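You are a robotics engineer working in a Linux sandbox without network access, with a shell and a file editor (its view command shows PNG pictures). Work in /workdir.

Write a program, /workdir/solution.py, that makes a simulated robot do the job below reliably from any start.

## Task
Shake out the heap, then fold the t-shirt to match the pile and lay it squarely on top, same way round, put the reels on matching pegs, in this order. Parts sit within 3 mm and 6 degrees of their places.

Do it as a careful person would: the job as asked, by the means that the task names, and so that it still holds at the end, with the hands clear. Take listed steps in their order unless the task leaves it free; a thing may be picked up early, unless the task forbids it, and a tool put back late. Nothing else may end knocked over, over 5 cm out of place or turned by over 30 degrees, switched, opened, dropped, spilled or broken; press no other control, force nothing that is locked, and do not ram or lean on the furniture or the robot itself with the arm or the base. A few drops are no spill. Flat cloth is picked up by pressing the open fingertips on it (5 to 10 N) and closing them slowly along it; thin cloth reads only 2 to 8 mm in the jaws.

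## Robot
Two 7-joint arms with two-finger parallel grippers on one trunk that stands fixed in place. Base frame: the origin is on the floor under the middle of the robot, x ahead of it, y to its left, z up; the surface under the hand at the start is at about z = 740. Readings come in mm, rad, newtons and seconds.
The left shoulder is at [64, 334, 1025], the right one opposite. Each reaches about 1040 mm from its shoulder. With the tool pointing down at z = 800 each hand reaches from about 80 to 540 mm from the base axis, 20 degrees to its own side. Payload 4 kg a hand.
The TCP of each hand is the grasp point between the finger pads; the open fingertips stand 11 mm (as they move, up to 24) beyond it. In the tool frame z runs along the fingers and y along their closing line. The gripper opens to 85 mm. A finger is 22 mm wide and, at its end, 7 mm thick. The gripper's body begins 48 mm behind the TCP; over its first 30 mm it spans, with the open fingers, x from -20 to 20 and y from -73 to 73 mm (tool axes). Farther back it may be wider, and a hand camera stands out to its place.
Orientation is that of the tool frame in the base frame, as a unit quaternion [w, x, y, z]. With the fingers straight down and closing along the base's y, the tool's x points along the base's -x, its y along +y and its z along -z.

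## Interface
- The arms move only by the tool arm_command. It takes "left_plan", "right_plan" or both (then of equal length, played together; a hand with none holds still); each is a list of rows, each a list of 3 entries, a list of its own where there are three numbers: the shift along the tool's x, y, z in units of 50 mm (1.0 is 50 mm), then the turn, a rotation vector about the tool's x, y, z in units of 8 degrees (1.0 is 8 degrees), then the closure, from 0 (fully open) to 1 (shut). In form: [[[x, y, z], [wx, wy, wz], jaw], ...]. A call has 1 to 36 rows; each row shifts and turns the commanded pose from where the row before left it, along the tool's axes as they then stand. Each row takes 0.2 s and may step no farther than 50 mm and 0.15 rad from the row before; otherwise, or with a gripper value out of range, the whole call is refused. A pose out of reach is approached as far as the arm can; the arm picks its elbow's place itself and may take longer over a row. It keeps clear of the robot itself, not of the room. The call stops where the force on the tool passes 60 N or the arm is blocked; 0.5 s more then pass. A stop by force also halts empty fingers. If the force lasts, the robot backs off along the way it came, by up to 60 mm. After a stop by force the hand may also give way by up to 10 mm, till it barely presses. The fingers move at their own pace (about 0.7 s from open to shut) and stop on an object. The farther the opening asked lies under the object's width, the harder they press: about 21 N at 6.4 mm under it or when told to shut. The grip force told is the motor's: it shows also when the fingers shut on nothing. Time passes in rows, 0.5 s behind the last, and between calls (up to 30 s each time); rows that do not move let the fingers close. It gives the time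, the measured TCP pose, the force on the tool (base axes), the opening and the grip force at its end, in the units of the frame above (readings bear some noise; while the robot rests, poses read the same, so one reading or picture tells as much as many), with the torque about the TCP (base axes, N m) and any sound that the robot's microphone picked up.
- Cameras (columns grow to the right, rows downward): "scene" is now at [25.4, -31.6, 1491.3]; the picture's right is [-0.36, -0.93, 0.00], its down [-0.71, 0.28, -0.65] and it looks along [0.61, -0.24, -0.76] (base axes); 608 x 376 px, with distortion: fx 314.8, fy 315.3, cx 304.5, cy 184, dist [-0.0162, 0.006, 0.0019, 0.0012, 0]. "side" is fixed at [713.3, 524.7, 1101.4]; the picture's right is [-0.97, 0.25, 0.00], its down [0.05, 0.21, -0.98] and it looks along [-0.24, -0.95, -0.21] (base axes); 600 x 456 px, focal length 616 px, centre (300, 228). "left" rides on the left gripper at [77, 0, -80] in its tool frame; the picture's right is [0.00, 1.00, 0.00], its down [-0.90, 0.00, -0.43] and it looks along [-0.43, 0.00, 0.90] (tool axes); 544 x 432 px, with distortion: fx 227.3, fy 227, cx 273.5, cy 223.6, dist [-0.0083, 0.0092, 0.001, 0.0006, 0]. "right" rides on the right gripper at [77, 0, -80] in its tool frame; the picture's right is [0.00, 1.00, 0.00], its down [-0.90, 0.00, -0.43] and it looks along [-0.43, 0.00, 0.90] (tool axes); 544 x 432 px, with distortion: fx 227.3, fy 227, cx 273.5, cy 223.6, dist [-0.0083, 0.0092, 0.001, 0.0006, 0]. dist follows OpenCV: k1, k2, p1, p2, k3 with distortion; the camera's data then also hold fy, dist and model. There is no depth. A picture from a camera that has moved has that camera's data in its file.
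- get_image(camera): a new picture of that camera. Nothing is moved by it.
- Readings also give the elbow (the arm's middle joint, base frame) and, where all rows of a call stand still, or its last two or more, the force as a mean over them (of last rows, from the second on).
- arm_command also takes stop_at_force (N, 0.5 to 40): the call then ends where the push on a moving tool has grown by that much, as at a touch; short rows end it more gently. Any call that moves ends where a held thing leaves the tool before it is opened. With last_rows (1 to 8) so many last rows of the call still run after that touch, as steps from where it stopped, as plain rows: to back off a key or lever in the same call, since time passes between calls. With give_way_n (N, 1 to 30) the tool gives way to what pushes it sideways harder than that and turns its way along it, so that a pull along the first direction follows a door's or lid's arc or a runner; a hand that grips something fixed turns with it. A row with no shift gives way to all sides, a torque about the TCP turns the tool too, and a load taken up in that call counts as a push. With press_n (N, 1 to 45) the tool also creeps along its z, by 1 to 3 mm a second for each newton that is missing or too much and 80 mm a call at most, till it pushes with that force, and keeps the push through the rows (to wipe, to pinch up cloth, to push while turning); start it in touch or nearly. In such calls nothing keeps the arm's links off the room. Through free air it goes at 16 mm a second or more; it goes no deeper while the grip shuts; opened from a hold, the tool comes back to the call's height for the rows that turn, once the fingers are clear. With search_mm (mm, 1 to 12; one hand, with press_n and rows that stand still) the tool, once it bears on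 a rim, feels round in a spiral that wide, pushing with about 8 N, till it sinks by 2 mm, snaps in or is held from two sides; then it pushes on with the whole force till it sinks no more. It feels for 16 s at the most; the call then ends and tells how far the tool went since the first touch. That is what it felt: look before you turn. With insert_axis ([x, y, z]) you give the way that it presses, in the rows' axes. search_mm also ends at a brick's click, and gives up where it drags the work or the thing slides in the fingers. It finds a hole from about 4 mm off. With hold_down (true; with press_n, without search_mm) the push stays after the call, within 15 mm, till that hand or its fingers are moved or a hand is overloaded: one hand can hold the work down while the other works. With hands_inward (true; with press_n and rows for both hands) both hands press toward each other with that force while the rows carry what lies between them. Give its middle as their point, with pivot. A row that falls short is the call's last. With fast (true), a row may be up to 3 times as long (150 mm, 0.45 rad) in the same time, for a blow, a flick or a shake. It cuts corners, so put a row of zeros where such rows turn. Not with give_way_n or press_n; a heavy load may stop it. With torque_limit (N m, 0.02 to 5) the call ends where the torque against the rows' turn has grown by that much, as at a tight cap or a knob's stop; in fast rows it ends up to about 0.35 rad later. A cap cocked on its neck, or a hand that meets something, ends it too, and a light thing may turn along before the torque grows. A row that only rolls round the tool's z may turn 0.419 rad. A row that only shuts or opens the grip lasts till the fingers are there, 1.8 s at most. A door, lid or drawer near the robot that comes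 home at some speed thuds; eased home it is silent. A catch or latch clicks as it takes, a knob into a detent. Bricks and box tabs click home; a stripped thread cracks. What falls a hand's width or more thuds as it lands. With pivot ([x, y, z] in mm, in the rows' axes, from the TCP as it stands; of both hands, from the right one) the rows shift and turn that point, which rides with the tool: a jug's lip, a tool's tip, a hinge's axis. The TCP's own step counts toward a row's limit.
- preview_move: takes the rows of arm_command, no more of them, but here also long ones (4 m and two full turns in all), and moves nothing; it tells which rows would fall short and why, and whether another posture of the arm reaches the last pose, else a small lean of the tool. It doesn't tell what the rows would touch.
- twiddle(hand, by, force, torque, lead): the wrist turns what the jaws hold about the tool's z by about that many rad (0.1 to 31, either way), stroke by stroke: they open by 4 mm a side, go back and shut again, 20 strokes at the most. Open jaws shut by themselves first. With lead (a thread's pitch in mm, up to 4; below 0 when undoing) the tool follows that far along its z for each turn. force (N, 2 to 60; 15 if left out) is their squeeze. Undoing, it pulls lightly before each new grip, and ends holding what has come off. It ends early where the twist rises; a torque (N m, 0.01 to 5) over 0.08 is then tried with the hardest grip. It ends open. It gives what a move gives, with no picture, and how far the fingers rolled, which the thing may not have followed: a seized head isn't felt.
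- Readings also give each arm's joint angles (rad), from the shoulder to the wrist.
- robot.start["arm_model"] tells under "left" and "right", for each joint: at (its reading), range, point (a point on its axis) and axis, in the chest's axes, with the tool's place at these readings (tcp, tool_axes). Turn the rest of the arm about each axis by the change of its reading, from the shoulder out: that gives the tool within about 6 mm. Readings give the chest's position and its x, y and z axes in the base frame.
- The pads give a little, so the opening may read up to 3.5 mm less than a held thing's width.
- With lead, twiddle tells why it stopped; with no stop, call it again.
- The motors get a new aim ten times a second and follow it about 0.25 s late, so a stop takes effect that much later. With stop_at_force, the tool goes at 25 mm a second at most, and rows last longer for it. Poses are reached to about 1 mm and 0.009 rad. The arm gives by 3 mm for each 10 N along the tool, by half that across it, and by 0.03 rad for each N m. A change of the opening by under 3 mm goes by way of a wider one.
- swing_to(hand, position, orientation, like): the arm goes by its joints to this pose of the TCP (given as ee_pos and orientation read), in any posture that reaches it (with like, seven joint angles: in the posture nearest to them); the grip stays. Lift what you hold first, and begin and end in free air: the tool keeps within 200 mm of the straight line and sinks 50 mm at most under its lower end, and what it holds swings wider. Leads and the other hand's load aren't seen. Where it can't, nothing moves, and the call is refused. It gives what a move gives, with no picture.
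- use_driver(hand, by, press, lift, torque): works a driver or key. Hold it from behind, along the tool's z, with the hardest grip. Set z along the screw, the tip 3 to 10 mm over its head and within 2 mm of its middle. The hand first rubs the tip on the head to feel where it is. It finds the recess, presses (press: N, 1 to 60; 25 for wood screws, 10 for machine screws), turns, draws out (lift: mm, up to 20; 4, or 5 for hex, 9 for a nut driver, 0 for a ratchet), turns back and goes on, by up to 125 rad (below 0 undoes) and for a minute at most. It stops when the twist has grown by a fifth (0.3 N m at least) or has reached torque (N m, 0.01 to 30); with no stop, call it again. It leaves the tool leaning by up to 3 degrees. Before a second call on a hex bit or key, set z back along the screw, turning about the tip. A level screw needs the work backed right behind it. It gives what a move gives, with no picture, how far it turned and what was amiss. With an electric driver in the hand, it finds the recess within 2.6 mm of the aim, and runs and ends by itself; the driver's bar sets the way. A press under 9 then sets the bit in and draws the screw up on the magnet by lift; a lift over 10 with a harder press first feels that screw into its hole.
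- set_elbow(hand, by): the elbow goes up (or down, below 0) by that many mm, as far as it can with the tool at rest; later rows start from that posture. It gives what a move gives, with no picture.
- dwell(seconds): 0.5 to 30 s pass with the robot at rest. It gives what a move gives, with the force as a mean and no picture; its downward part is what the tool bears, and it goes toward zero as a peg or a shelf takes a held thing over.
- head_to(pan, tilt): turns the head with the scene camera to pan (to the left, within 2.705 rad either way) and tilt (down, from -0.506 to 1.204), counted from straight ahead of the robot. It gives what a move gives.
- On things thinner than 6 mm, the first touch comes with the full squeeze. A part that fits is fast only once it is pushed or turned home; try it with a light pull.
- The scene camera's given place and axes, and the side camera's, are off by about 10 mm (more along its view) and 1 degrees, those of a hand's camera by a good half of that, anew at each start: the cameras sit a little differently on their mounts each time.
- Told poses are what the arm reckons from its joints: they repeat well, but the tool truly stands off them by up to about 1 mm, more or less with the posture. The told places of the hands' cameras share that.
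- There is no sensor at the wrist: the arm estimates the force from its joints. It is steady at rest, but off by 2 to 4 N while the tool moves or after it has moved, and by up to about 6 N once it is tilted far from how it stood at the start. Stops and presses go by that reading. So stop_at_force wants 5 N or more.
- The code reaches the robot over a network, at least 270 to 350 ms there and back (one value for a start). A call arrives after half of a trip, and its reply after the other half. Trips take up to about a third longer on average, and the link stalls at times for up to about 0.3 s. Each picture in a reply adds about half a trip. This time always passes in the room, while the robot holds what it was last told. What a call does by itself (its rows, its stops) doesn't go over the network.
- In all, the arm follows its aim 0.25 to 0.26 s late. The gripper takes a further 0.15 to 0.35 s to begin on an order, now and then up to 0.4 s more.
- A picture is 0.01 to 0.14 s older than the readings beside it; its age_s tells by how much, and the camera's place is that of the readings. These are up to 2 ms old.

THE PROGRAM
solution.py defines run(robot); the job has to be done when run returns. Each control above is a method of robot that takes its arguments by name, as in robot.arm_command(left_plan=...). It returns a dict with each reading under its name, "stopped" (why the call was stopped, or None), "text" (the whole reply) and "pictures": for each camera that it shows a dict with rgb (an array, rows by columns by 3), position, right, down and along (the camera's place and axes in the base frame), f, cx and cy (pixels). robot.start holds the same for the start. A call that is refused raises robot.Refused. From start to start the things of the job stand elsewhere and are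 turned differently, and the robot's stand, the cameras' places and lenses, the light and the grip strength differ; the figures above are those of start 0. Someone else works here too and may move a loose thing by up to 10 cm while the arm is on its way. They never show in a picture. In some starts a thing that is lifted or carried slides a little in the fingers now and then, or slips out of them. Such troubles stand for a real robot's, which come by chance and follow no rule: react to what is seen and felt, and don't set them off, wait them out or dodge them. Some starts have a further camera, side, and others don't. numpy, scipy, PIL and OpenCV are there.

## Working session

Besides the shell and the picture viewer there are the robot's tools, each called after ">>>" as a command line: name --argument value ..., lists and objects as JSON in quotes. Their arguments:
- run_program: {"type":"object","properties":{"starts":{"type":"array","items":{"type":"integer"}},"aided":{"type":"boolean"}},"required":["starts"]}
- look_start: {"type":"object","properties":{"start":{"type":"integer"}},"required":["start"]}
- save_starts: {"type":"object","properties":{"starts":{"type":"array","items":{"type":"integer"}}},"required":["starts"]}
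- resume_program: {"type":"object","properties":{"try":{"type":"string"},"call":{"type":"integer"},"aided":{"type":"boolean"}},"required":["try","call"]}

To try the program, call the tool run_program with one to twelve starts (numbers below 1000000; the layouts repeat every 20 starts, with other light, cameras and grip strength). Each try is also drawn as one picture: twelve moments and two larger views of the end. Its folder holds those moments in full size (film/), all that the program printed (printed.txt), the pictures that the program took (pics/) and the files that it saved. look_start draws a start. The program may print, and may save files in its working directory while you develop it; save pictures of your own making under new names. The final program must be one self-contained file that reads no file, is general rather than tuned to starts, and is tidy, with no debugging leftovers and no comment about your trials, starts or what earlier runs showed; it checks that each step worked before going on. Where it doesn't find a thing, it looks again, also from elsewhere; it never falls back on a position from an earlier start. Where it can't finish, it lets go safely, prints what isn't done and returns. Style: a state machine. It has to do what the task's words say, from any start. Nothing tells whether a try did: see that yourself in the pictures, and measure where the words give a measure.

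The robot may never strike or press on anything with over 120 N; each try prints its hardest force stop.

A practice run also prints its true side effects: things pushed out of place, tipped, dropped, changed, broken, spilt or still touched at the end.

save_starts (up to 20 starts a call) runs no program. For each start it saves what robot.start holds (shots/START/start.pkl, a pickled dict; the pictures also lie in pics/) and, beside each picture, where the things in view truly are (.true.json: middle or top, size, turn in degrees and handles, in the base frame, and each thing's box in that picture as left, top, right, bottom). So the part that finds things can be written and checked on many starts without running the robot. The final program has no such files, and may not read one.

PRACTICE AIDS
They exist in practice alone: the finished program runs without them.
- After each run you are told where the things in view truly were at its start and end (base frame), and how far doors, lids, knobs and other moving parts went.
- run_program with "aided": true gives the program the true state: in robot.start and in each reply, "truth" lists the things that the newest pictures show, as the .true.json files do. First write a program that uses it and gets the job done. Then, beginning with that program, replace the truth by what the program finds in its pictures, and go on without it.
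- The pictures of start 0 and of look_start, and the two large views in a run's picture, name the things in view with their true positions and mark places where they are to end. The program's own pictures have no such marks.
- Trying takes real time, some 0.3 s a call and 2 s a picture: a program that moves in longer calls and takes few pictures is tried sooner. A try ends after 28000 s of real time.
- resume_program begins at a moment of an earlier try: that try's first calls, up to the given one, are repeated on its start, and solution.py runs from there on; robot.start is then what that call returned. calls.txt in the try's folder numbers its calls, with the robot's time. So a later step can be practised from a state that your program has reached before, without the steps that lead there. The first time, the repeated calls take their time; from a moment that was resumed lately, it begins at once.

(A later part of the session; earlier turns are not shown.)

```bash
cd /workdir; cat src/a_motion.py src/b_vision.py
```

```text
import functools
import itertools

import cv2
import numpy as np
from scipy.ndimage import binary_fill_holes, map_coordinates, maximum_filter1d
from scipy.optimize import least_squares
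from scipy.spatial import cKDTree
from scipy.spatial.transform import Rotation

# Millimetres and degrees in the base frame, unless said otherwise.
LEFT, RIGHT = "left", "right"
HANDS, OTHER = (LEFT, RIGHT), {LEFT: RIGHT, RIGHT: LEFT}
TABLE = 740.0
SHOULDER = {LEFT: np.array([60.0, 330.0, 1025.0]), RIGHT: np.array([60.0, -330.0, 1025.0])}
UPPER_ARM, FOREARM, WRIST_TO_TIP = 421.0, 314.0, 334.0
TCP_TO_TIP = 24.3
FULL_OPENING = 85.0
REST = {LEFT: (440.0, 470.0, 960.0), RIGHT: (450.0, -450.0, 960.0)}
WALL_Y = -670.0
# The arms keep off the table's cluttered left end: beyond these x and y, and below these z.
CLUTTER = np.array([(440.0, 530.0, TABLE + 110), (660.0, 515.0, TABLE + 280)])
HOVER = 115.0
TOOL_DOWN = Rotation.from_euler("x", 180, degrees=True)

# Balls (x, y, z from the fingertips in tool axes, radius) that cover a hand.
HAND_BALLS = np.array([
    (0, 14, -20, 16), (0, -14, -20, 16), (0, 34, -68, 26), (0, -34, -68, 26), (0, 26, -108, 38),
    (0, -26, -108, 38), (0, 0, -160, 48), (77, 0, -122, 40), (-35, 0, -175, 40), (55, 0, -190, 42),
    (0, 0, -225, 48), (0, 0, -280, 50), (0, 0, -334, 56)], float)
TRUNK_BALLS = np.array([(0, 0, z, 125) for z in (800, 920, 1040, 1160, 1280, 1400, 1500)], float)

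# Paces as (mm, rad) for each row.
GENTLE, BRISK, FAST = (48.0, 0.145), (80.0, 0.26), (130.0, 0.40)


class Setback(Exception):
    """A step did not have its effect."""


def vec(*values):
    return np.hstack(values).astype(float)


def unit(v):
    return v / (np.linalg.norm(v, axis=-1, keepdims=True) + 1e-9)


def length(v):
    return np.linalg.norm(v, axis=-1)


def bearing(v):
    return np.degrees(np.arctan2(v[..., 1], v[..., 0]))


def towards(angle):
    a = np.radians(angle)
    return np.stack([np.cos(a), np.sin(a)], -1)


def wrap(angle, period=360.0):
    return (angle + period / 2) % period - period / 2


def turned(points, angle):
    c, s = towards(angle)
    return np.asarray(points, float) @ np.array([[c, s], [-s, c]])


# ---------------------------------------------------------------------------------------------
# Arms. A pose is (x, y, z, lean x, lean y, yaw): the place of the shut fingertips, how far and
# which way the fingers point off the vertical, and the side that the hand's camera is on.
# ---------------------------------------------------------------------------------------------

def rotation_of(pose):
    a = np.radians(pose[..., 3:])
    swing = np.stack([a[..., 1], -a[..., 0], 0 * a[..., 0]], -1)
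    return Rotation.from_rotvec(swing) * Rotation.from_rotvec(a[..., 2:] * [0, 0, 1]) * TOOL_DOWN


def arm_bearing(hand, pose):
    return bearing(pose[..., :3] - WRIST_TO_TIP * rotation_of(pose).apply([0, 0, 1]) - SHOULDER[hand])


def unwound(hand, pose):
    """The same pose with its yaw counted the way the wrist's roll joint reaches it."""
    middle = arm_bearing(hand, pose)
    return vec(pose[:5], middle + wrap(pose[5] - middle))


def tip_rise(opening):
    """How far the fingertips draw back when they open this wide."""
    return 56 * (1 - np.sqrt(1 - (max(opening / 2 - 6.2, 0) / 56) ** 2))


def arm_shape(hand, poses):
    """For each pose, the balls that cover the arm and a cost that grows near the arm's limits."""
    axes = rotation_of(poses).as_matrix()
    centres = poses[:, None, :3] + np.einsum("nij,kj->nki", axes, HAND_BALLS[:, :3])
    wrist, shoulder = centres[:, -1], SHOULDER[hand]
    span = length(wrist - shoulder)
    along = unit(wrist - shoulder)
    upward = unit(vec(0, 0, 1) - along * along[:, 2:])
    run = np.clip((span ** 2 + UPPER_ARM ** 2 - FOREARM ** 2) / (2 * span), -UPPER_ARM, UPPER_ARM)
    elbow = shoulder + along * run[:, None] + upward * np.sqrt(UPPER_ARM ** 2 - run ** 2)[:, None]
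    links = [wrist + (elbow - wrist) * t for t in (0.25, 0.5, 0.75, 1)] + [(elbow + shoulder) / 2]
    radii = vec(HAND_BALLS[:, 3], np.full(len(links), 54))
    centres = np.concatenate([centres, np.stack(links, 1)], 1)
    balls = np.concatenate([centres, np.broadcast_to(radii[:, None], centres.shape[:2] + (1,))], -1)

    bend = np.degrees(np.arccos(np.clip(np.sum(unit(wrist - elbow) * axes[:, :, 2], -1), -1, 1)))
    roll = np.abs(poses[:, 5] - bearing(along))
    elbow_ahead = np.sum((elbow - shoulder)[:, :2] * unit(along[:, :2]), -1)
    lowest, rightmost = ((balls[:, 4:, k] - balls[:, 4:, 3]).min(1) for k in (2, 1))
    off_clutter = np.min([length(np.maximum((corner - centres) * (1, 1, -1), 0)) - radii for corner in CLUTTER], (0, 2))
    excess = [(20 - off_clutter) / 4, (span - 708) / 2, (320 - span) / 8, (bend - 104) / 2, (roll - 140) / 4, (100 - elbow_ahead) / 25,
              (TABLE + 35 - lowest) / 3, (WALL_Y - rightmost) / 3, (15 - clearance(balls, TRUNK_BALLS)) / 6]
    return balls, sum(np.maximum(e, 0) ** 2 for e in excess)


def joint_angles(hand, pose):
    """The posture with the elbow up that reaches this pose (rad); the right arm mirrors the left."""
    rotation = rotation_of(pose)
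    wrist = pose[:3] - WRIST_TO_TIP * rotation.apply([0, 0, 1]) - SHOULDER[hand]
    elbow = np.arccos(np.clip((wrist @ wrist - UPPER_ARM ** 2 - FOREARM ** 2) / (2 * UPPER_ARM * FOREARM), -1, 1))
    pan = np.arctan2(wrist[1], wrist[0])
    lift = np.arctan2(length(wrist[:2]), wrist[2]) - np.arctan2(FOREARM * np.sin(elbow),
                                                                UPPER_ARM + FOREARM * np.cos(elbow))
    forearm = Rotation.from_euler("ZY", [pan, lift + elbow])
    twist, bend, roll = (forearm.inv() * rotation * Rotation.from_euler("z", np.pi)).as_euler("ZYZ")
    if abs(twist) > 2.0:
        twist, bend, roll = wrap(twist + np.pi, 2 * np.pi), -bend, wrap(roll + np.pi, 2 * np.pi)
    side = 1 if hand == LEFT else -1
    return [float(q) for q in (-side * pan, lift, 0, elbow, side * twist, bend, side * roll)]


def clearance(balls, others):
    gaps = length(balls[:, :, None, :3] - others[:, :3]) - balls[:, :, None, 3] - others[:, 3]
    return gaps.min((1, 2))


FREE_LEANS = np.vstack([np.zeros((1, 2))] + [
    tilt * towards(np.arange(0, 360, 20.0)) for tilt in (7, 14, 21, 28, 36, 44, 52, 62, 74)])


def settle(aims, level=False, before=None, beside=None):
    """Leans the aimed poses as little as reach and the room between the arms allow.

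    With level, one fingertip is not readily raised over the other. beside is the pose of a hand that
    stays where it is. Returns the poses and their cost."""
    options = {}
    for hand, aim in aims.items():
        leans = np.vstack([aim[3:5], FREE_LEANS, np.arange(-56, 57, 4.0)[:, None] * towards(aim[5])])
        poses = np.tile(aim, (len(leans), 1))
        poses[:, 3:5] = leans
        balls, cost = arm_shape(hand, poses)
        cost += (length(leans - aim[3:5]) / 20) ** 2 + level * ((leans - aim[3:5]) @ towards(aim[5] + 90) / 4) ** 2
        if before:
            cost += (length(leans - before[hand][3:5]) / 40) ** 2
        options[hand] = poses, balls, cost
    for hand, pose in (beside or {}).items():
        options[hand] = pose[None], arm_shape(hand, pose[None])[0], np.zeros(1)
    picks = {hand: np.argmin(option[2]) for hand, option in options.items()}
    crowding = 0.0
    if len(options) == 2:
        for hand, other in [HANDS, HANDS[::-1]] * 2:
            gap = clearance(options[hand][1], options[other][1][picks[other]])
            crowded = (np.maximum(40 - gap, 0) / 12) ** 2 + (np.maximum(15 - gap, 0) / 3) ** 2
            picks[hand] = np.argmin(options[hand][2] + crowded)
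            crowding = crowded[picks[hand]]
    poses = {hand: options[hand][0][picks[hand]] for hand in aims}
    return poses, crowding + sum(options[hand][2][picks[hand]] for hand in aims)


def reach_for(hand, place, yaw=None, lean=(0, 0), beside=None):
    """A pose of one hand at this place; the camera faces outward unless a yaw is given."""
    place = np.asarray(place, float)
    aim = vec(place, lean, bearing(place - SHOULDER[hand]) if yaw is None else yaw)
    return settle({hand: unwound(hand, aim)}, beside=beside)[0][hand]


def vantage(hand, target, distance, yaws=None, lean=(0, 0), beside=None):
    """A pose that points the fingers at the target from this far, so the hand's camera has it in view."""
    outward = bearing(target - SHOULDER[hand])
    yaws = outward + np.arange(-120, 121, 30) if yaws is None else yaws
    poses = np.array([vec(target, tilt, outward + wrap(yaw - outward))
                      for tilt in np.vstack([lean, FREE_LEANS]) for yaw in yaws])
    poses[:, :3] -= distance * rotation_of(poses).apply([0, 0, 1])
    balls, cost = arm_shape(hand, poses)
    cost += (length(poses[:, 3:5] - lean) / 15) ** 2 + ((poses[:, 5] - outward) / 200) ** 2
    for other, pose in (beside or {}).items():
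        cost += (np.maximum(50 - clearance(balls, arm_shape(other, pose[None])[0][0]), 0) / 6) ** 2
    return poses[np.argmin(cost)]


def plan_grips(paths, closings, hands=None, level=True):
    """Chooses a hand and a yaw for each path; returns the poses along the paths and their cost.

    A path's rows are poses whose yaw counts from the grip, which closes along the given bearing."""
    plans = []
    for order in [hands] if hands else itertools.permutations(HANDS, len(paths)):
        for sides in itertools.product((90, -90), repeat=len(paths)):
            yaws = [unwound(hand, vec(path[0][:5], closing + side))[5]
                    for hand, path, closing, side in zip(order, paths, closings, sides)]
            stops, total = [], 0.0
            for row in zip(*paths):
                aims = {hand: pose + vec(0, 0, 0, 0, 0, yaw) for hand, pose, yaw in zip(order, row, yaws)}
                poses, cost = settle(aims, level and not stops, stops[-1] if stops else None)
                stops.append(poses)
                total += cost
            plans.append((stops, total + raised(stops[0])[1] + raised(stops[-1])[1]))
    return min(plans, key=lambda plan: plan[1])


def shifted(poses, *shift):
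    return {hand: pose + vec(*shift, 0, 0, 0) for hand, pose in poses.items()}


def raised(poses):
    """Poses above these, in free air, and their cost."""
    return settle(shifted(poses, 0, 0, HOVER))


class Arms:
    """Moves the hands through poses and keeps the latest readings."""

    def __init__(self, robot):
        self.robot = robot
        self.readings = robot.start
        self.opening = {h: 0.0 if self.width(h) < 12 else self.width(h) for h in HANDS}

    def width(self, hand):
        return self.readings[hand + "_grip_width"]

    def force(self, hand):
        return np.array(self.readings[hand + "_contact_force"], float)

    def rotation(self, hand):
        w, x, y, z = self.readings[hand + "_orientation"]
        return Rotation.from_quat([x, y, z, w])

    def pose(self, hand):
        rotation = self.rotation(hand)
        fingers = rotation.apply([0, 0, 1])
        lean = unit(fingers[:2]) * np.degrees(np.arctan2(length(fingers[:2]), -fingers[2]))
        twist = TOOL_DOWN * rotation_of(vec(0, 0, 0, lean, 0)).inv() * rotation
        tip = self.readings[hand + "_ee_pos"] + TCP_TO_TIP * fingers
        return unwound(hand, vec(tip, lean, bearing(twist.apply([1, 0, 0]))))

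    def poses(self, hands=HANDS):
        return {hand: self.pose(hand) for hand in hands}

    def move(self, *stops, pace=GENTLE, **options):
        """Goes through the stops and returns why it ended early, if it did.

        A stop maps hands to poses. It may also hold "open" (mm, for the hands that it names),
        "rows" (the least number of rows) and its own "pace"."""
        hands = [h for h in HANDS if any(h in stop for stop in stops)]
        last, plans = self.poses(hands), {hand: [] for hand in hands}
        for stop in stops:
            goal = {h: last[h] if stop.get(h) is None else unwound(h, stop[h]) for h in hands}
            self.opening.update({h: stop["open"] for h in hands if h in stop and "open" in stop})
            for count in itertools.count(stop.get("rows", 1)):
                steps = {h: self._steps(last[h], goal[h], count) for h in hands}
                step, turn = stop.get("pace", pace)
                if all(length(s).max() <= step and length(t).max() <= turn for s, t in steps.values()):
                    break
            for hand, (shifts, turns) in steps.items():
                closure = float(np.clip(1 - self.opening[hand] / FULL_OPENING, 0, 1))
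                plans[hand] += [[(s / 50).tolist(), (np.degrees(t) / 8).tolist(), closure]
                                for s, t in zip(shifts, turns)]
            last = goal
        if any(stop.get("pace", pace)[0] > GENTLE[0] for stop in stops):
            options["fast"] = True
        for first in range(0, len(plans[hands[0]]), 36):
            rows = {hand + "_plan": plan[first:first + 36] for hand, plan in plans.items()}
            self.readings = self.robot.arm_command(**rows, **options)
            if self.readings["stopped"]:
                return self.readings["stopped"]
        if any(length(self.pose(h)[:3] - last[h][:3]) > 15 for h in hands) and "press_n" not in options:
            return "a hand fell short of its aim"
        return None

    @staticmethod
    def _steps(start, goal, count):
        poses = np.linspace(start, goal, count + 1)
        rotations = rotation_of(poses)
        tcp = poses[:, :3] - TCP_TO_TIP * rotations.apply([0, 0, 1])
        back = rotations[:-1].inv()
        return back.apply(np.diff(tcp, axis=0)), (back * rotations[1:]).as_rotvec()

    def travel(self, hand, pose):
        """Takes a hand through free air to a pose, where the arm then stands with its elbow up."""
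        rotation = rotation_of(pose)
        x, y, z, w = rotation.as_quat().tolist()
        tcp = pose[:3] - TCP_TO_TIP * rotation.apply([0, 0, 1])
        try:
            self.readings = self.robot.swing_to(hand=hand, position=tcp.tolist(), orientation=[w, x, y, z],
                                                like=joint_angles(hand, pose))
        except self.robot.Refused:
            self.move({hand: pose}, pace=BRISK)
        return length(self.pose(hand)[:3] - pose[:3]) < 10

    def rest(self, *hands):
        for hand in hands:
            pose = reach_for(hand, REST[hand])
            if length(self.pose(hand)[:3] - pose[:3]) > 20 and not self.travel(hand, pose):
                self.travel(OTHER[hand], reach_for(OTHER[hand], REST[OTHER[hand]]))
                self.travel(hand, pose)

    def set_opening(self, hands, opening):
        self.move({**dict.fromkeys(hands), "open": opening})

    def turn_head(self, pan, tilt):
        self.readings = self.robot.head_to(pan=pan, tilt=tilt)


# ---------------------------------------------------------------------------------------------
# Pictures
# ---------------------------------------------------------------------------------------------

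class Grid:
    """A raster over a level patch of the base frame: rows run along x, columns along y."""

    def __init__(self, low, high, step):
        self.low, self.step = np.array(low, float), step
        self.shape = tuple(int(n) for n in (np.array(high) - self.low) // step + 1)

    @classmethod
    def around(cls, centre, reach, step):
        return cls(centre[:2] - reach, centre[:2] + reach, step)

    def places(self, cells=None):
        cells = np.moveaxis(np.indices(self.shape), 0, -1) if cells is None else cells
        return self.low + self.step * np.asarray(cells, float)

    def cells(self, places):
        return (np.asarray(places, float) - self.low) / self.step

    def sample(self, image, places):
        cells = self.cells(places).reshape(-1, 2).T
        return map_coordinates(image.astype(np.float32), cells, order=1).reshape(np.shape(places)[:-1])

    def filled(self, outline):
        corners = np.round(self.cells(outline)[:, ::-1] * 16).astype(np.int32)
        return cv2.fillPoly(np.zeros(self.shape, np.uint8), [corners], 1, shift=4) > 0

    def outlines(self, mask, least_area):
        """Anticlockwise outlines of the mask's patches, the largest first."""
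        found, _ = cv2.findContours(mask.astype(np.uint8), cv2.RETR_EXTERNAL, cv2.CHAIN_APPROX_NONE)
        found = [self.places(c[:, 0, ::-1]) for c in found]
        found = [o if area(o) > 0 else o[::-1] for o in found if abs(area(o)) > least_area]
        return sorted(found, key=area, reverse=True)


def area(outline):
    x, y = outline.T
    return (x @ np.roll(y, -1) - y @ np.roll(x, -1)) / 2


def at_height(places, z):
    places = np.asarray(places, float)
    return np.concatenate([places, np.broadcast_to(z, places.shape[:-1])[..., None]], -1)


def disc(radius):
    return cv2.getStructuringElement(cv2.MORPH_ELLIPSE, (2 * radius + 1,) * 2)


class View:
    """A picture and its camera; mount is the camera's true turn (rad) and shift off its told place."""

    def __init__(self, picture, mount=np.zeros(6)):
        self.rgb = picture["rgb"]
        self.told_place = np.array(picture["position"], float)
        self.told_axes = Rotation.from_matrix(np.array([picture[k] for k in ("right", "down", "along")]).T)
        self.focal = vec(picture["f"], picture.get("fy", picture["f"]))
        self.centre = vec(picture["cx"], picture["cy"])
        self.distortion = np.array(picture.get("dist", np.zeros(5)), float)
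        self.remount(mount)

    def remount(self, mount):
        self.axes = (self.told_axes * Rotation.from_rotvec(mount[:3])).as_matrix()
        self.place = self.told_place + self.told_axes.apply(mount[3:])

    def pixels(self, points):
        local = (points - self.place) @ self.axes
        x, y = np.moveaxis(np.clip(local[..., :2] / np.maximum(local[..., 2:], 1e-3), -2.5, 2.5), -1, 0)
        k1, k2, p1, p2, _ = self.distortion
        r2 = x * x + y * y
        gain = 1 + k1 * r2 + k2 * r2 * r2
        return self.centre + self.focal * np.stack([x * gain + 2 * p1 * x * y + p2 * (r2 + 2 * x * x),
                                                    y * gain + 2 * p2 * x * y + p1 * (r2 + 2 * y * y)], -1)

    def on_level(self, pixels, z):
        matrix = np.array([[self.focal[0], 0, self.centre[0]], [0, self.focal[1], self.centre[1]], [0, 0, 1]])
        flat = cv2.undistortPoints(np.reshape(pixels, (-1, 1, 2)).astype(float), matrix, self.distortion)
        rays = at_height(flat[:, 0], 1.0) @ self.axes.T
        return (self.place + rays * (z - self.place[2]) / rays[:, 2:])[:, :2].reshape(np.shape(pixels))

    def read(self, image, points):
        """The image's values where these points show; zero outside of it."""
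        pixels = self.pixels(points).astype(np.float32)
        grid = pixels.reshape(-1, pixels.shape[-2], 2)
        values = cv2.remap(image, grid[..., 0], grid[..., 1], cv2.INTER_LINEAR)
        return values.reshape(pixels.shape[:-1] + image.shape[2:])

    def plan(self, image, grid, z):
        """The image as seen from straight above, for things at height z."""
        return self.read(image, at_height(grid.places(), z))

    def shows(self, points):
        return self.read(np.ones(self.rgb.shape[:2], np.float32), points) > 0.99

    def colour(self):
        """The picture with the cast taken out that the grey table and walls show."""
        rgb = cv2.GaussianBlur(self.rgb.astype(np.float32), (0, 0), 0.6) + 5
        sample = np.log(rgb[::4, ::4].reshape(-1, 3))
        tint = sample - sample.mean(1, keepdims=True)
        grey = (sample.mean(1) > np.log(55)) & (sample.max(1) < np.log(250)) & (np.ptp(tint, axis=1) < 0.33)
        return rgb / np.exp(np.median(tint[grey], 0)).astype(np.float32) if grey.any() else rgb


# ---------------------------------------------------------------------------------------------
# Reels and pegs
# ---------------------------------------------------------------------------------------------

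REEL_RADIUS, REEL_HEIGHT = 17.0, 36.0
REEL_TOP = TABLE + REEL_HEIGHT
BOARD_TOP, DISC_RADIUS, PEG_HEIGHT = TABLE + 12.5, 21.0, 34.0


def is_wood(colour):
    red, green, blue = np.moveaxis(np.log(np.maximum(colour, 1)), -1, 0)
    return (red - green > 0.06) & (red - green < 0.42) & (green - blue > 0.1) & (green - blue < 0.62)


def reel_holes(view, grid, z=REEL_TOP, shaded=False):
    """The middles of upright reels' tops at height z: dark holes ringed with wood, which shade discolours."""
    colour = view.plan(view.colour, grid, z)
    light = cv2.GaussianBlur(np.log(colour[..., 0] + colour[..., 1] + 1), (0, 0), 1.2 / grid.step)
    wood = (is_wood(colour) | shaded).astype(np.float32)
    ring = np.round(towards(np.arange(0, 360, 30)) * 11 / grid.step).astype(int)
    darkest = np.min([np.roll(light, r, (0, 1)) for r in ring], 0)
    wooden = np.mean([np.roll(wood, r, (0, 1)) for r in ring], 0)
    depth = np.where(wooden > 0.8, darkest - light, 0)
    peaks = (depth > 0.25) & (depth == cv2.dilate(depth, disc(int(14 / grid.step))))
    holes = []
    for hole in grid.places(np.argwhere(peaks)):
        for _ in range(2):
            places = Grid.around(hole, 9, 0.5).places()
            value = view.read(view.colour, at_height(places, z)).sum(-1)
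            distance = length(places - hole)
            rim, core = np.median(value[(distance > 7.5) & (distance < 9)]), value[distance < 4].min()
            weight = np.clip((rim - value) / (rim - core + 1e-6) - 0.3, 0, 0.4) * (distance < 8) + 1e-9
            hole = np.tensordot(weight, places, 2) / weight.sum()
        holes.append(hole)
    return np.reshape(holes, (-1, 2))


def calibrate(views, sightings):
    """The camera's mount that makes the reels' holes agree between views, and the misfit in pixels.

    sightings holds, for each view, the holes as they show with the camera where it is told to be."""
    pixels = [view.pixels(at_height(holes, REEL_TOP)) for view, holes in zip(views, sightings)]
    marks = max(sightings, key=len)
    pairs = [cKDTree(marks).query(holes) for holes in sightings]
    pairs = [(seen[gap < 24], index[gap < 24]) for seen, (gap, index) in zip(pixels, pairs)]
    slack = vec([np.radians(0.8)] * 3, 5, 5, 10)

    def misfit(values):
        points = at_height(values[6:].reshape(-1, 2), REEL_TOP)
        for view in views:
            view.remount(values[:6] * slack)
        errors = [(view.pixels(points[index]) - seen).ravel() for view, (seen, index) in zip(views, pairs)]
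        return vec(*errors, 0.2 * values[:6])

    fit = least_squares(misfit, vec(np.zeros(6), marks.ravel()), loss="soft_l1", f_scale=0.5, max_nfev=25)
    return fit.x[:6] * slack, np.sqrt(np.mean(misfit(fit.x) ** 2))


def chroma(colour):
    """Hue and saturation as a vector: red lies along the first axis, grey at the origin."""
    return colour @ np.array([[1, -0.5, -0.5], [0, 0.866, -0.866]]).T / (colour.max(-1, keepdims=True) + 1e-6)


def wool_chroma(view, place, foot=TABLE):
    """The colour of a reel's side, the longer the better this view shows it."""
    offset = view.place[:2] - place
    slant = length(offset) / (view.place[2] - foot)
    around = place + 15 * towards(bearing(offset) + np.linspace(-35, 35, 7))
    values = chroma(view.read(view.colour, np.stack([at_height(around, foot + z) for z in (8, 12, 16, 20)])))
    return np.mean(values * length(values)[..., None] ** 2, (0, 1)) * np.clip((slant - 0.15) / 0.25, 0, 1)


def fit_circle(view, centre, radius, z):
    """Moves a circle onto the sharpest change of colour around it; also gives the share that fits."""
    spokes, radii = towards(np.arange(0, 360, 7.5)), radius + np.arange(-5, 5.01, 0.25)
    for _ in range(3):
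        places = centre + spokes[:, None] * radii[:, None]
        colour = np.sqrt(view.read(view.colour, at_height(places, z)))
        change = length(colour[:, 8:] - colour[:, :-8])
        edge = places[np.arange(len(spokes)), change.argmax(1) + 4]
        fit = least_squares(lambda v: vec(length(edge - v[:2]) - v[2], 0.7 * (v[2] - radius)), vec(centre, radius),
                            loss="cauchy", f_scale=0.6)
        centre = fit.x[:2]
    return centre, np.mean(np.abs(fit.fun) < 1.3)


def peg_discs(view, grid):
    """The coloured discs that the pegs stand on, as rows of x, y and hue."""
    colour = cv2.GaussianBlur(view.plan(view.colour, grid, BOARD_TOP), (0, 0), 1.0 / grid.step)
    root, values = np.sqrt(colour), chroma(colour)
    brown = (length(values) > 0.15) & (np.abs(bearing(values) - 22) < 25)
    steps, insides, boards = [], [], []
    for spoke in towards(np.arange(0, 360, 22.5)):
        inner, outer = (np.round(spoke * (DISC_RADIUS + k) / grid.step).astype(int) for k in (-4, 4))
        steps.append(length(np.roll(root, inner, (0, 1)) - np.roll(root, outer, (0, 1))))
        insides.append(np.roll(values, inner, (0, 1)))
        boards.append(np.roll(brown, outer, (0, 1)))
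    inside = np.mean(insides, 0)
    even = (np.mean(length(np.array(insides) - inside), 0) < 0.12) & (length(inside) > 0.3)
    score = np.where(even & (np.mean(boards, 0) > 0.7), np.sort(steps, 0)[3], 0).astype(np.float32)
    peaks = np.argwhere((score > 1.2) & (score == cv2.dilate(score, disc(int(DISC_RADIUS / grid.step)))))
    circles = [(*fit_circle(view, grid.places(cell), DISC_RADIUS, BOARD_TOP), inside[tuple(cell)]) for cell in peaks]
    return np.reshape([vec(centre, bearing(hue)) for centre, share, hue in circles if share > 0.6], (-1, 3))
```

```bash
cd /workdir; cat src/c_cloth.py src/d_eyes.py
```

```text
# ---------------------------------------------------------------------------------------------
# Cloth. In a garment's own frame, d runs from the collar's corners toward the hem and u across.
# ---------------------------------------------------------------------------------------------

SHIRT_LENGTH, HEM_WIDTH = 385.0, 282.0
NECK_CORNER, SHOULDER_SEAM = (0.0, 48.0), (46.0, 122.0)
CLOTH_LEVEL = TABLE + 4
PILE_TOP = TABLE + 41
PILE_LENGTH, PILE_WIDTH = 195.0, 172.0
CLOTH_GRID = Grid((150, -520), (900, 560), 2.0)


class Frame:
    """A garment's frame on the table."""

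    def __init__(self, origin, angle):
        self.origin, self.angle = np.array(origin, float), wrap(angle)
        self.along, self.across = towards(angle), towards(angle + 90)

    def place(self, d, u):
        return self.origin + d * self.along + u * self.across

    def local(self, places):
        return turned(places - self.origin, -self.angle)


def teal(view):
    """How much each pixel has the colour of the shirts, from 0 to 1."""
    red, green, blue = np.moveaxis(np.log(view.colour + 4), -1, 0)
    return np.clip((green - red) / 0.44, 0, 1) * (np.abs(green - blue) < 0.22)


def cloth_outlines(view, z=CLOTH_LEVEL, without=None):
    """The outlines of cloth at height z, leaving out the pile that has this frame."""
    image = teal(view)
    if without:
        box = [vec(without.place(d, u), height) for d in (-12, PILE_LENGTH + 12)
               for u in (-PILE_WIDTH / 2 - 14, PILE_WIDTH / 2 + 14) for height in (TABLE, PILE_TOP)]
        cv2.fillConvexPoly(image, cv2.convexHull(view.pixels(np.array(box)).astype(np.int32)), 0)
    mask = (view.plan(image, CLOTH_GRID, z) > 0.5).astype(np.uint8)
    return CLOTH_GRID.outlines(cv2.morphologyEx(mask, cv2.MORPH_OPEN, disc(2)), 6000)


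def in_full_view(view, outline, z):
    """Whether the outline lies clear of the picture's border and of the open fingers."""
    pixels = view.pixels(at_height(outline, z))
    return pixels.min() > 4 and np.all(pixels.max(0) < (view.rgb.shape[1] - 4, view.centre[1] + 28))


def middle_of(outline):
    return (outline.min(0) + outline.max(0)) / 2


def shows_print(view):
    """Whether the pale print of the shirt's front shows, with cloth on all sides of it."""
    cloth = teal(view) > 0.5
    light = view.colour[..., 0]
    holes = (binary_fill_holes(cloth) & ~cloth).astype(np.uint8)
    count, labels, stats, _ = cv2.connectedComponentsWithStats(holes)
    for k in range(1, count):
        spot = labels == k
        if 25 < stats[k, cv2.CC_STAT_AREA] < 900:
            around = (cv2.dilate(spot.astype(np.uint8), disc(4)) > 0) & cloth
            if np.percentile(light[spot], 70) > 2.2 * np.median(light[around]):
                return True
    return False


def resampled(line, step):
    run = vec(0, np.cumsum(length(np.diff(line, axis=0))))
    stops = np.linspace(0, run[-1], int(run[-1] / step) + 1)
    return np.stack([np.interp(stops, run, line[:, k]) for k in (0, 1)], -1)


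def inward_at(outline, tip, reach=55):
    """The direction from a point of the outline into the cloth."""
    places = Grid.around(tip, reach, 3).places().reshape(-1, 2)
    inside = CLOTH_GRID.sample(CLOTH_GRID.filled(outline), places) * (length(places - tip) < reach)
    return unit(inside @ (places - tip))


def farthest(outline, place):
    return outline[np.argmax(length(outline - place))]


def find_hem(outline, crease=None):
    """The ends of a straight edge as long as the hem with square corners, or None.

    crease is a place where a fold is known to run."""
    line = resampled(np.vstack([outline, outline[:1]]), 3)[:-1]
    ahead, behind = unit(np.roll(line, -10, 0) - line), unit(line - np.roll(line, 10, 0))
    bend = wrap(bearing(ahead) - bearing(behind))
    corners = np.flatnonzero((bend > 45) & (bend == maximum_filter1d(bend, 15, mode="wrap")))
    best = (1.0, None)
    for first, last in itertools.permutations(corners, 2):
        run = np.roll(line, -first, 0)
        count = (last - first) % len(line)
        span = length(run[count] - run[0])
        if not -45 < span - HEM_WIDTH < 20 or count * 3 > 1.3 * span:
            continue
        if crease is not None and length(run[count // 2] - crease) < 60:
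            continue
        edge = Frame(run[0], bearing(run[count - 5] - run[5]))
        local = edge.local(run)
        level, crooked = np.median(local[5:count - 4, 1]), np.std(local[5:count - 4, 1])
        sides = [local[-36:-5], local[count + 6:count + 37]]
        skew = sorted(np.ptp(side[:, 0]) + 99 * (np.ptp(side[:, 1]) < 60) for side in sides)
        ends = np.array([min(sides[0][-8:, 0].mean(), 0), max(sides[1][:8, 0].mean(), local[count, 0])])
        cost = max(skew[1] / 24, crooked / 7, abs(np.ptp(ends) - HEM_WIDTH) / 35)
        if skew[1] > 24:
            ends = np.clip(ends, -6, local[count, 0] + 6)
            cost = max(0.5 + skew[0] / 32, crooked / 2.5, abs(np.ptp(ends) - HEM_WIDTH) / 24)
        best = min(best, (cost, edge.place(ends[:, None], level)), key=lambda entry: entry[0])
    return best[1]


def fit_frame(outline, model, guess):
    """Lays the model's points onto the outline; returns the frame and each point's distance."""
    tree = cKDTree(resampled(np.vstack([outline, outline[:1]]), 0.7))
    middle = model.mean(0)

    def gaps(values):
        return tree.query(values[:2] + turned(model - middle, values[2]))[0]

    values = vec(guess.place(*middle), guess.angle)
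    for scale in (12, 3):
        values = least_squares(gaps, values, loss="cauchy", f_scale=scale, max_nfev=30,
                               jac=lambda v: np.stack([gaps(v + h) - gaps(v - h) for h in np.eye(3) / 2], -1)).x
    return Frame(values[:2] - turned(middle, values[2]), values[2]), gaps(values)


def collar_model(reaches):
    """The outline of the collar and of the shoulders out to these two values of u."""
    half = np.array([(14, 0), (12, 25), NECK_CORNER, SHOULDER_SEAM])
    line = resampled(np.vstack([half[::-1] * (1, -1), half[1:]]), 4)
    return line[(line[:, 1] > reaches[0]) & (line[:, 1] < reaches[1])]


def flat_frame(outline, hem):
    """The frame of a shirt that lies flat and square behind this hem, or None."""
    middle, angle = hem.mean(0), bearing(hem[1] - hem[0]) - 90
    guess = Frame(middle - SHIRT_LENGTH * towards(angle), angle)
    collar, gaps = fit_frame(outline, collar_model((-112, 112)), guess)
    frame = Frame(collar.origin, bearing(middle - collar.origin))
    square = max(abs(wrap(frame.angle - other)) for other in (angle, collar.angle)) < 6
    whole = abs(length(middle - frame.origin) - SHIRT_LENGTH) < 16 and length(hem[1] - hem[0]) > HEM_WIDTH - 16
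    return frame if square and whole and np.percentile(gaps, 90) < 5 else None


def folded_frame(outline, angles=None):
    """The frame of a folded shirt with this outline, and the mean misfit of its shape."""
    side = PILE_WIDTH / 2
    collar = collar_model((-side, side))
    rest = np.array([collar[-1], (PILE_LENGTH - 6, side - 3), (PILE_LENGTH, 0), (PILE_LENGTH - 6, 3 - side), collar[0]])
    model = np.vstack([collar, resampled(rest, 5)])
    centre, _, angle = cv2.minAreaRect(outline.astype(np.float32))
    scaled = centre + (outline - centre) * np.sqrt(abs(area(model) / area(outline)))
    fits = [fit_frame(scaled, model, Frame(centre - PILE_LENGTH / 2 * towards(guess), guess))
            for guess in angles or angle + np.arange(0, 360, 90)]
    return min(((frame, gaps.mean()) for frame, gaps in fits), key=lambda fit: fit[1])


# ---------------------------------------------------------------------------------------------
# Looking with the hands' cameras
# ---------------------------------------------------------------------------------------------

TABLE_GRID = Grid((200, -680), (960, 520), 1.5)
SEARCH_PLACES = [(560, -470), (700, -480), (400, -480), (560, -250), (750, -200), (350, -200), (560, 0)]


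class Eyes:
    """Takes pictures; the right hand's camera is calibrated on the reels and does the measuring."""

    def __init__(self, arms):
        self.arms = arms
        self.mounts = {RIGHT: np.zeros(6)}

    def view(self, camera):
        picture = self.arms.robot.get_image(camera=camera)["pictures"][camera]
        return View(picture, self.mounts.get(camera, np.zeros(6)))

    def look(self, hand, target, distance, **stance):
        self.arms.travel(hand, vantage(hand, target, distance, beside=self.arms.poses([OTHER[hand]]), **stance))
        if self.arms.opening[hand] < FULL_OPENING:
            self.arms.set_opening([hand], FULL_OPENING)
        return self.view(hand)

    def calibrate(self):
        """Finds the reels, calibrates on them and returns the middle of their group."""
        for place in SEARCH_PLACES:
            holes = reel_holes(self.look(RIGHT, vec(place, REEL_TOP), 220), TABLE_GRID)
            if len(holes) < 3:
                continue
            middle = vec(np.median(holes, 0), REEL_TOP)
            outward = bearing(middle - SHOULDER[RIGHT])
            views = [self.look(RIGHT, middle, distance, yaws=[outward + turn], lean=tilt * towards(outward))
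                     for distance, turn, tilt in ((170, -115, 0), (130, 0, 22), (110, 110, 0), (260, 40, 10))]
            sightings = [reel_holes(view, Grid.around(middle, 280, 1.5)) for view in views]
            if sum(len(holes) >= 3 for holes in sightings) >= 3:
                mount, misfit = calibrate(views, sightings)
                if misfit < 1.0:
                    self.mounts[RIGHT] = mount
                    return middle[:2]
        raise Setback("the reels were not found, so the camera could not be calibrated")
```

```bash
cd /workdir; cat src/e_shirt.py
```

```text
# ---------------------------------------------------------------------------------------------
# Spreading, folding and stacking the shirt
# ---------------------------------------------------------------------------------------------

TIP_OPENING, TIP_DEPTH = 42.0, 30.0
EDGE_OPENING, EDGE_DEPTH = 38.0, 23.0
HEM_GAP, WIDEST_GAP = 260.0, 435.0
SIDE_CREASE = ((110.0, 95.0), (SHIRT_LENGTH, 82.0))
HEM_LANDING = 24.0
PACKET_OPENING, PACKET_DEPTH = 60.0, 40.0


def lay_down(end, heading, hang, drag):
    """Places through which a hand lays hanging cloth out behind it."""
    run = towards(heading) * (hang + drag)
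    return [vec(end - run, TABLE + hang + 25), vec(end - 0.66 * run, TABLE + 0.66 * hang),
            vec(end - 0.33 * run, TABLE + 0.3 * hang), vec(end - 25 * unit(run), TABLE + 22), vec(end, TABLE + 10)]


def fold_over(held, landing, rise, lean):
    """Poses that turn an edge over in an arc, leaning at last so that it drops flat."""
    middle, half = (held + landing) / 2, (held - landing) / 2
    return [vec(middle + half * np.cos(np.pi * t), TABLE + 4 + 0.8 * length(half) * np.sin(np.pi * t) + rise * t,
                unit(half) * lean * t, 0) for t in (0.22, 0.44, 0.66, 0.86, 1.0)]


class ShirtWork:
    """Knows the pile and the shirt as last seen, and handles the shirt with both hands."""

    def __init__(self, arms, eyes):
        self.arms, self.eyes = arms, eyes
        self.pile = self.frame = self.outline = self.hem = self.expected = None
        self.held = []
        self.front_up = False
        self.lane = 0.0

    # Looking

    def find_pile_and_heap(self):
        for pan in (0.1, 0.6, -0.5):
            self.arms.turn_head(pan, 0.87)
            places = [middle_of(o) for o in cloth_outlines(self.eyes.view("scene"), PILE_TOP)]
            for place in sorted(places, key=lambda p: length(p - SHOULDER[LEFT][:2])):
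                if self.measure_pile(place):
                    others = [p for p in places if p is not place]
                    self.lane = np.clip(self.pile.place(PILE_LENGTH / 2, 0)[1] - 360, -100, -50)
                    self.expected = others[0] if others else vec(500, self.lane)
                    self.arms.turn_head(-0.12, 0.85)
                    return
        raise Setback("the pile was not found")

    def view_of_pile(self, place):
        """A view that has the whole pile in it and the pile's outline, or None."""
        self.arms.rest(LEFT)
        for _ in range(3):
            outward = bearing(place - SHOULDER[RIGHT][:2])
            view = self.eyes.look(RIGHT, vec(place - 30 * towards(outward), PILE_TOP), 280, yaws=[outward],
                                  lean=15 * towards(outward))
            outlines = cloth_outlines(view, PILE_TOP - 13)
            if not outlines:
                return None
            outline = min(outlines, key=lambda o: length(middle_of(o) - place))
            if in_full_view(view, outline, PILE_TOP - 13):
                return view, outline
            place = middle_of(outline)
        return None

    def measure_pile(self, place):
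        seen = self.view_of_pile(place)
        if seen:
            frame, misfit = folded_frame(seen[1])
            if misfit < 3.8:
                self.pile = frame
                return True
        return False

    def look_at_shirt(self, distance=390, z=CLOTH_LEVEL):
        self.arms.rest(LEFT)
        place, others = self.expected, [vec(500, self.lane), vec(350, 200), vec(650, 150), vec(400, -350)]
        seen = None
        for _ in range(6):
            view = self.eyes.look(RIGHT, vec(place, TABLE), distance, yaws=[0])
            outlines = cloth_outlines(view, z, self.pile)
            if outlines:
                outline = min(outlines, key=lambda o: length(o - self.expected).min() - np.sqrt(area(o)))
                seen = view, outline
                if in_full_view(view, outline, z) or length(middle_of(outline) - place) < 12:
                    break
                place = middle_of(outline)
            elif others:
                place = others.pop(0)
        if seen is None:
            raise Setback("the shirt was not found")
        self.outline, self.front_up = seen[1], shows_print(seen[0])
        self.expected = middle_of(self.outline)

    def survey(self):
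        """Looks at the shirt, for its hem and for whether it lies ready to be folded."""
        self.look_at_shirt()
        stretched = len(self.held) == 2 and length(self.held[0] - self.held[1]) > HEM_WIDTH + 20
        self.hem = find_hem(self.outline, np.mean(self.held, 0) if stretched else None)
        self.frame = None if self.hem is None or self.front_up else flat_frame(self.outline, self.hem)
        if self.frame and (abs(self.frame.angle) > 15 or length(self.frame.origin - (290, self.lane)) > 70):
            self.frame = None

    def lowest_tip(self):
        """The corner that hung lowest when the shirt was last held, or else the one that sticks out most."""
        if not self.held or any(length(self.outline - place).min() > 60 for place in self.held):
            return farthest(self.outline, self.outline.mean(0))
        if len(self.held) == 1:
            return farthest(self.outline, self.held[0])
        line = Frame(self.held[0], bearing(self.held[1] - self.held[0]))
        return self.outline[np.argmax(np.abs(line.local(self.outline)[:, 1]))]

    # Gripping

    def pinch(self, poses, opening, top=5.0, base=TABLE):
        """Sets the open fingertips on the cloth and closes them along it."""
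        arms = self.arms
        poses = {hand: vec(pose[:2], base, pose[3:]) for hand, pose in poses.items()}
        sinks = {hand: abs(rotation_of(pose).apply([0, 1, 0])[2]) * opening / 2 for hand, pose in poses.items()}
        if RIGHT not in poses:
            arms.rest(RIGHT)
        for hand, above in sorted(raised(poses)[0].items(), reverse=True):
            if not arms.travel(hand, above):
                raise Setback("a hand cannot get to the shirt")
        hover = {hand: pose + vec(0, 0, max(top, 2 * sinks[hand]) + 10 - sinks[hand], 0, 0, 0)
                 for hand, pose in poses.items()}
        if arms.move({**hover, "open": opening, "rows": 4}):
            raise Setback("a hand was stopped above the shirt")
        for hand, pose in poses.items():
            arms.move({hand: pose + vec(0, 0, sinks[hand] - 6, 0, 0, 0), "rows": 3}, stop_at_force=6)
        touching = shifted(arms.poses(poses), 0, 0, 1)
        shares = np.linspace(0.2, 1, 5) if max(sinks.values()) > 4 else [1]
        arms.move(*[{**{hand: pose - vec(0, 0, share * sinks[hand], 0, 0, 0) for hand, pose in touching.items()},
                     "open": opening * (1 - share)} for share in shares], dict.fromkeys(poses))

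    def release(self, hands, opening, sweeps=None):
        """Opens the fingers and draws them off the cloth, along the sweeps or else straight back."""
        poses = self.arms.poses(hands)
        self.held = [pose[:2] for pose in poses.values()]
        backs = sweeps or {hand: -36 * rotation_of(pose).apply([0, 0, 1]) for hand, pose in poses.items()}
        clear = {hand: pose + vec(backs[hand], 0, 0, 0) for hand, pose in poses.items()}
        self.arms.set_opening(hands, opening)
        self.arms.move({**clear, "rows": 3}, shifted(clear, 0, 0, 30), raised(clear)[0])

    def carry(self, *stops, pace=GENTLE):
        stopped = self.arms.move(*stops, pace=pace)
        if stopped:
            raise Setback("the hands were stopped with the shirt: " + stopped)

    def shake(self, hands):
        poses = self.arms.poses(hands)
        self.carry(*[shifted(poses, 0, 0, dip) for dip in (-100, -100, 0, 0, -100, -100, 0)], pace=FAST)

    def tip_grip(self, tip, inward=None):
        """Where the fingers come down on a corner, and the bearing that they close along."""
        inward = inward_at(self.outline, tip) if inward is None else inward
        return tip + inward * (TIP_DEPTH - TIP_OPENING / 2), bearing(inward)

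    # Spreading

    def hanging_path(self, place, closing):
        """Poses of the left hand that lift the shirt from this place and lay it down drawn out."""
        top, end = vec(630, self.lane - 170, TABLE + 490), vec(310, self.lane + 130, TABLE + 25)
        turn = wrap(bearing(top - end) - closing)
        path = [vec(place, TABLE, 0, 0, 0), vec(place, TABLE + 190, 0, 0, 0)]
        path += [vec(top[:2] + (end - top)[:2] * t, top[2] + (end - top)[2] * min(1, t / 0.9), 0, 0, turn)
                 for t in (0, 0.3, 0.6, 0.9, 1)]
        return plan_grips([path], [closing], [LEFT])[0]

    def shake_from_one_hand(self, stops):
        self.carry(*stops[1:3], pace=BRISK)
        self.shake([LEFT])
        self.carry(*stops[3:])
        start, end = stops[2][LEFT][:2], stops[-1][LEFT][:2]
        self.release([LEFT], 60, {LEFT: vec(25 * unit(end - start), 5)})
        self.expected = (start + end) / 2

    def shake_by_top(self, base=TABLE):
        """Shakes the shirt out by its topmost cloth, so that one of its corners comes to hang alone."""
        arms = self.arms
        centre, sides, angle = cv2.minAreaRect(self.outline.astype(np.float32))
        stops = self.hanging_path(vec(centre), angle + 90 * (sides[0] > sides[1]))
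        arms.rest(RIGHT)
        if not arms.travel(LEFT, shifted(stops[0], 0, 0, 190)[LEFT]):
            raise Setback("the hand cannot get to the heap")
        for height in (36, 20, 8):
            arms.move({**shifted(stops[0], 0, 0, base - TABLE + 80), "open": FULL_OPENING, "rows": 4})
            arms.move(shifted(stops[0], 0, 0, base - TABLE + height), stop_at_force=10)
            arms.set_opening([LEFT], 0)
            if arms.width(LEFT) > 1:
                break
        self.shake_from_one_hand(stops)

    def shake_by_one_tip(self, tip):
        stops = self.hanging_path(*self.tip_grip(tip))
        self.pinch(stops[0], TIP_OPENING, top=25)
        self.shake_from_one_hand(stops)

    def pair_paths(self, places, middles, heading, gap, turns):
        """Paths that lift two grips, left first, and take them side by side through these middles."""
        first = wrap(bearing(places[0] - places[1]) - 90)
        half = vec((np.mean(places, 0) + middles[0][:2]) / 2, (TABLE + 130 + middles[0][2]) / 2)
        paths = []
        for place, side, turn in zip(places, (90, -90), turns):
            beside = (gap + length(places[0] - places[1])) / 4 * towards((first + heading) / 2 + side)
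            paths.append([vec(place, TABLE, 0, 0, 0), vec(place, TABLE + 130, 0, 0, 0),
                          vec(half + vec(beside, 0), 0, 0, turn / 2)]
                         + [vec(m + vec(gap / 2 * towards(heading + side), 0), 0, 0, turn) for m in middles])
        return paths

    def lay_from_pair(self, stops, heading):
        self.carry(*stops)
        poses = self.arms.poses()
        middle = np.mean([pose[:2] for pose in poses.values()], 0)
        self.release(HANDS, 40, {hand: vec(25 * unit(towards(heading) + 0.6 * unit(pose[:2] - middle)), 4)
                                 for hand, pose in poses.items()})
        self.expected = middle - 170 * towards(heading)

    def shake_by_two_tips(self, tips):
        """Stretches the shirt between two corners, shakes it and lays it out."""
        gap = min(1.03 * length(tips[0] - tips[1]), WIDEST_GAP)
        middles = [vec(560, self.lane, TABLE + 320)] + lay_down(vec(330, self.lane), 180, 290, 40)
        plans = []
        for pair in (tips, tips[::-1]):
            places, closings = zip(*map(self.tip_grip, pair))
            turn = -wrap(bearing(pair[0] - pair[1]) - 90)
            if abs(turn) < 115:
                plans.append(plan_grips(self.pair_paths(places, middles, 0, gap, (turn, turn)), closings, HANDS))
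        stops, _ = min(plans, key=lambda plan: plan[1])
        self.pinch(stops[0], TIP_OPENING, top=15)
        self.carry(*stops[1:4], pace=BRISK)
        self.shake(HANDS)
        self.lay_from_pair(stops[4:], 180)

    def hang_by_hem(self, shaking):
        """Lifts the shirt by its hem and lays it front down: along x if it can, else sideways."""
        edge = unit(self.hem[1] - self.hem[0])
        grips = [self.tip_grip(corner, unit(turned(edge, 90) + way * edge)) for corner, way in zip(self.hem, (1, -1))]
        angle = wrap(bearing(edge) - 90)
        overturned = abs(angle) > (65 if self.front_up else 115)
        places, closings = zip(*(grips if overturned else grips[::-1]))
        turn = -wrap(bearing(places[0] - places[1]) - 90)
        turns = turn + overturned * vec(90, -90)
        middles = [vec(430, self.lane, TABLE + 410)] + lay_down(vec(675, self.lane), 0, 360, 55)
        stops, _ = plan_grips(self.pair_paths(places, middles, 0, HEM_GAP, turns), closings, HANDS)
        self.pinch(stops[0], TIP_OPENING, top=12)
        self.carry(*stops[1:4], pace=BRISK)
        if shaking:
            self.shake(HANDS)
        if not shows_print(self.eyes.view("scene")):
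            self.lay_from_pair(stops[4:], 0)
            return
        middles = [vec(460, self.lane - 110, TABLE + 410)] + lay_down(vec(470, self.lane + 160), 90, 360, 10)
        stops = stops[3:4]
        for middle, heading in zip(middles, [-45] + [-90] * 5):
            aims = {}
            for hand, closing, turn, side in zip(HANDS, closings, turns, (90, -90)):
                squared = wrap(-closing - turn, 180) * heading / -90
                aims[hand] = vec(middle + vec(HEM_GAP / 2 * towards(heading + side), 0), 0, 0,
                                 stops[0][hand][5] + heading + squared)
            stops.append(settle(aims, before=stops[-1])[0])
        self.lay_from_pair(stops[1:], 90)

    # Folding

    def fold_side(self, side):
        """Folds a sleeve and the strip below it onto the back; side is the sign of their u."""
        frame = self.frame
        d, out = (frame.local(self.outline) * (1, side)).T

        def edge(at):
            return min(out[np.abs(d - k) < 3].max(initial=0) for k in (at - 9, at, at + 9))

        sleeve_d = max(range(80, 150, 3), key=lambda at: edge(at) - 0.2 * abs(at - 105))
        hem_d = d[(out > 90) & (out < 135)].max() - 17
        ends = [frame.place(at, side * u) for at, u in SIDE_CREASE]
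        crease = Frame(ends[0], bearing(ends[1] - ends[0]))
        paths = []
        for at in (sleeve_d, hem_d):
            held = frame.place(at, side * (edge(at) - EDGE_DEPTH))
            landing = crease.place(*crease.local(held) * (1, -1))
            paths.append([vec(held + side * frame.across * EDGE_OPENING / 2, TABLE, 0, 0, 0)]
                         + fold_over(held, landing, 14 if side > 0 else 18, 35))
        stops, _ = plan_grips(paths, [frame.angle + 90] * 2)
        self.pinch(stops[0], EDGE_OPENING, top=12)
        self.carry(*[{**stop, "rows": 2} for stop in stops[1:]])
        self.release(HANDS, 26)

        unmoved = frame.local(self.outline)[out < 55][::3]
        self.look_at_shirt(330)
        self.frame, gaps = fit_frame(self.outline, unmoved, frame)
        reach = (self.frame.local(self.outline)[:, 1] * side).max()
        if np.median(gaps) > 4 or not 68 < reach < 104:
            raise Setback("a side of the shirt did not fold in")

    def fold_across(self):
        """Folds the hem up to the shoulders, which leaves the collar underneath."""
        frame = self.frame
        d, u = frame.local(self.outline).T
        band = u[(d > SHIRT_LENGTH - 45) & (d < SHIRT_LENGTH - 10)]
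        middle, half = (band.max() + band.min()) / 2, max(54, np.ptp(band) / 2 - 19)
        paths = []
        for at in (half, -half):
            held = frame.place(d[np.abs(u - middle - at) < 12].max() - 30, middle + at)
            paths.append([vec(held + 20 * frame.along, TABLE, 0, 0, 0)]
                         + fold_over(held, frame.place(HEM_LANDING + 30, at), 26, 35))
        stops, _ = plan_grips(paths, [frame.angle] * 2, HANDS)
        self.pinch(stops[0], 40, top=20)
        self.carry(*[{**stop, "rows": 2} for stop in stops[1:]])
        self.release(HANDS, 28)
        self.expected = frame.place(PILE_LENGTH / 2, 0)

    def measure_packet(self):
        self.look_at_shirt(260, TABLE + 10)
        self.frame, misfit = folded_frame(self.outline, [self.frame.angle])
        size = np.ptp(self.frame.local(self.outline), axis=0)
        if misfit > 4 or np.abs(size - (PILE_LENGTH + 4, PILE_WIDTH + 6)).max() > 18:
            raise Setback("the folded shirt does not match the pile")

    # Stacking

    def stack(self, drape=22, sweep=40):
        """Lifts the folded shirt by its fold and draws it, collar up, over the pile's collar end onto the pile."""
        frame, pile = self.frame, self.pile
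        d, u = frame.local(self.outline).T
        band = u[(d > d.max() - 50) & (d < d.max() - 15)]
        middle, half = (band.max() + band.min()) / 2, np.ptp(band) / 2 - 18
        turn = wrap(pile.angle - frame.angle + 180)
        inward, outward = -frame.along, -pile.along
        paths = []
        for at in (middle + half, middle - half):
            hang = d[np.abs(u - at) < 12].max() - PACKET_DEPTH
            held = frame.place(hang, at)
            goal = pile.place(hang + 7 + (PILE_LENGTH - d.max()) / 2, -1.03 * at)
            path = [vec(held - inward * (PACKET_OPENING / 2 - 2), TABLE, inward * 16, 0)]
            path += [vec(held + inward * run, z, inward * lean, 0)
                     for run, z, lean in ((8, TABLE + 75, 12), (80, TABLE + 160, 0), (100, PILE_TOP + 200, 0))]
            path += [vec(goal + outward * run, PILE_TOP + rise, outward * lean, turn) for run, rise, lean in
                     ((168 + drape, 200, 0), (168 + drape, 170 - drape, 5), (104, 114, 15), (40, 56, 28), (0, 16, 35))]
            paths.append(path)
        stops, _ = plan_grips(paths, [frame.angle] * 2, HANDS)
        self.pinch(stops[0], PACKET_OPENING, top=30)
        self.carry(*[{**stop, "rows": 12 if k == 3 else 3} for k, stop in enumerate(stops[1:])])
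        self.release(HANDS, 30, dict.fromkeys(HANDS, vec(pile.along * sweep, 2)))

    def press(self, places, closing, opening, base, hands=None):
        """Presses the cloth flat at these places with the fingertips."""
        arms = self.arms
        poses = plan_grips([[vec(place, base, 0, 0, 0)] for place in places], [closing] * len(places), hands)[0][0]
        above = raised(poses)[0]
        for hand in sorted(poses, reverse=True):
            if length(arms.pose(hand) - above[hand]) > 70:
                arms.travel(hand, above[hand])
        arms.move({**shifted(poses, 0, 0, 45), "open": opening, "rows": 4})
        for hand, pose in poses.items():
            arms.move({hand: pose, "rows": 3}, stop_at_force=5)
        arms.move({**shifted(poses, 0, 0, 45), "rows": 3}, above)
```

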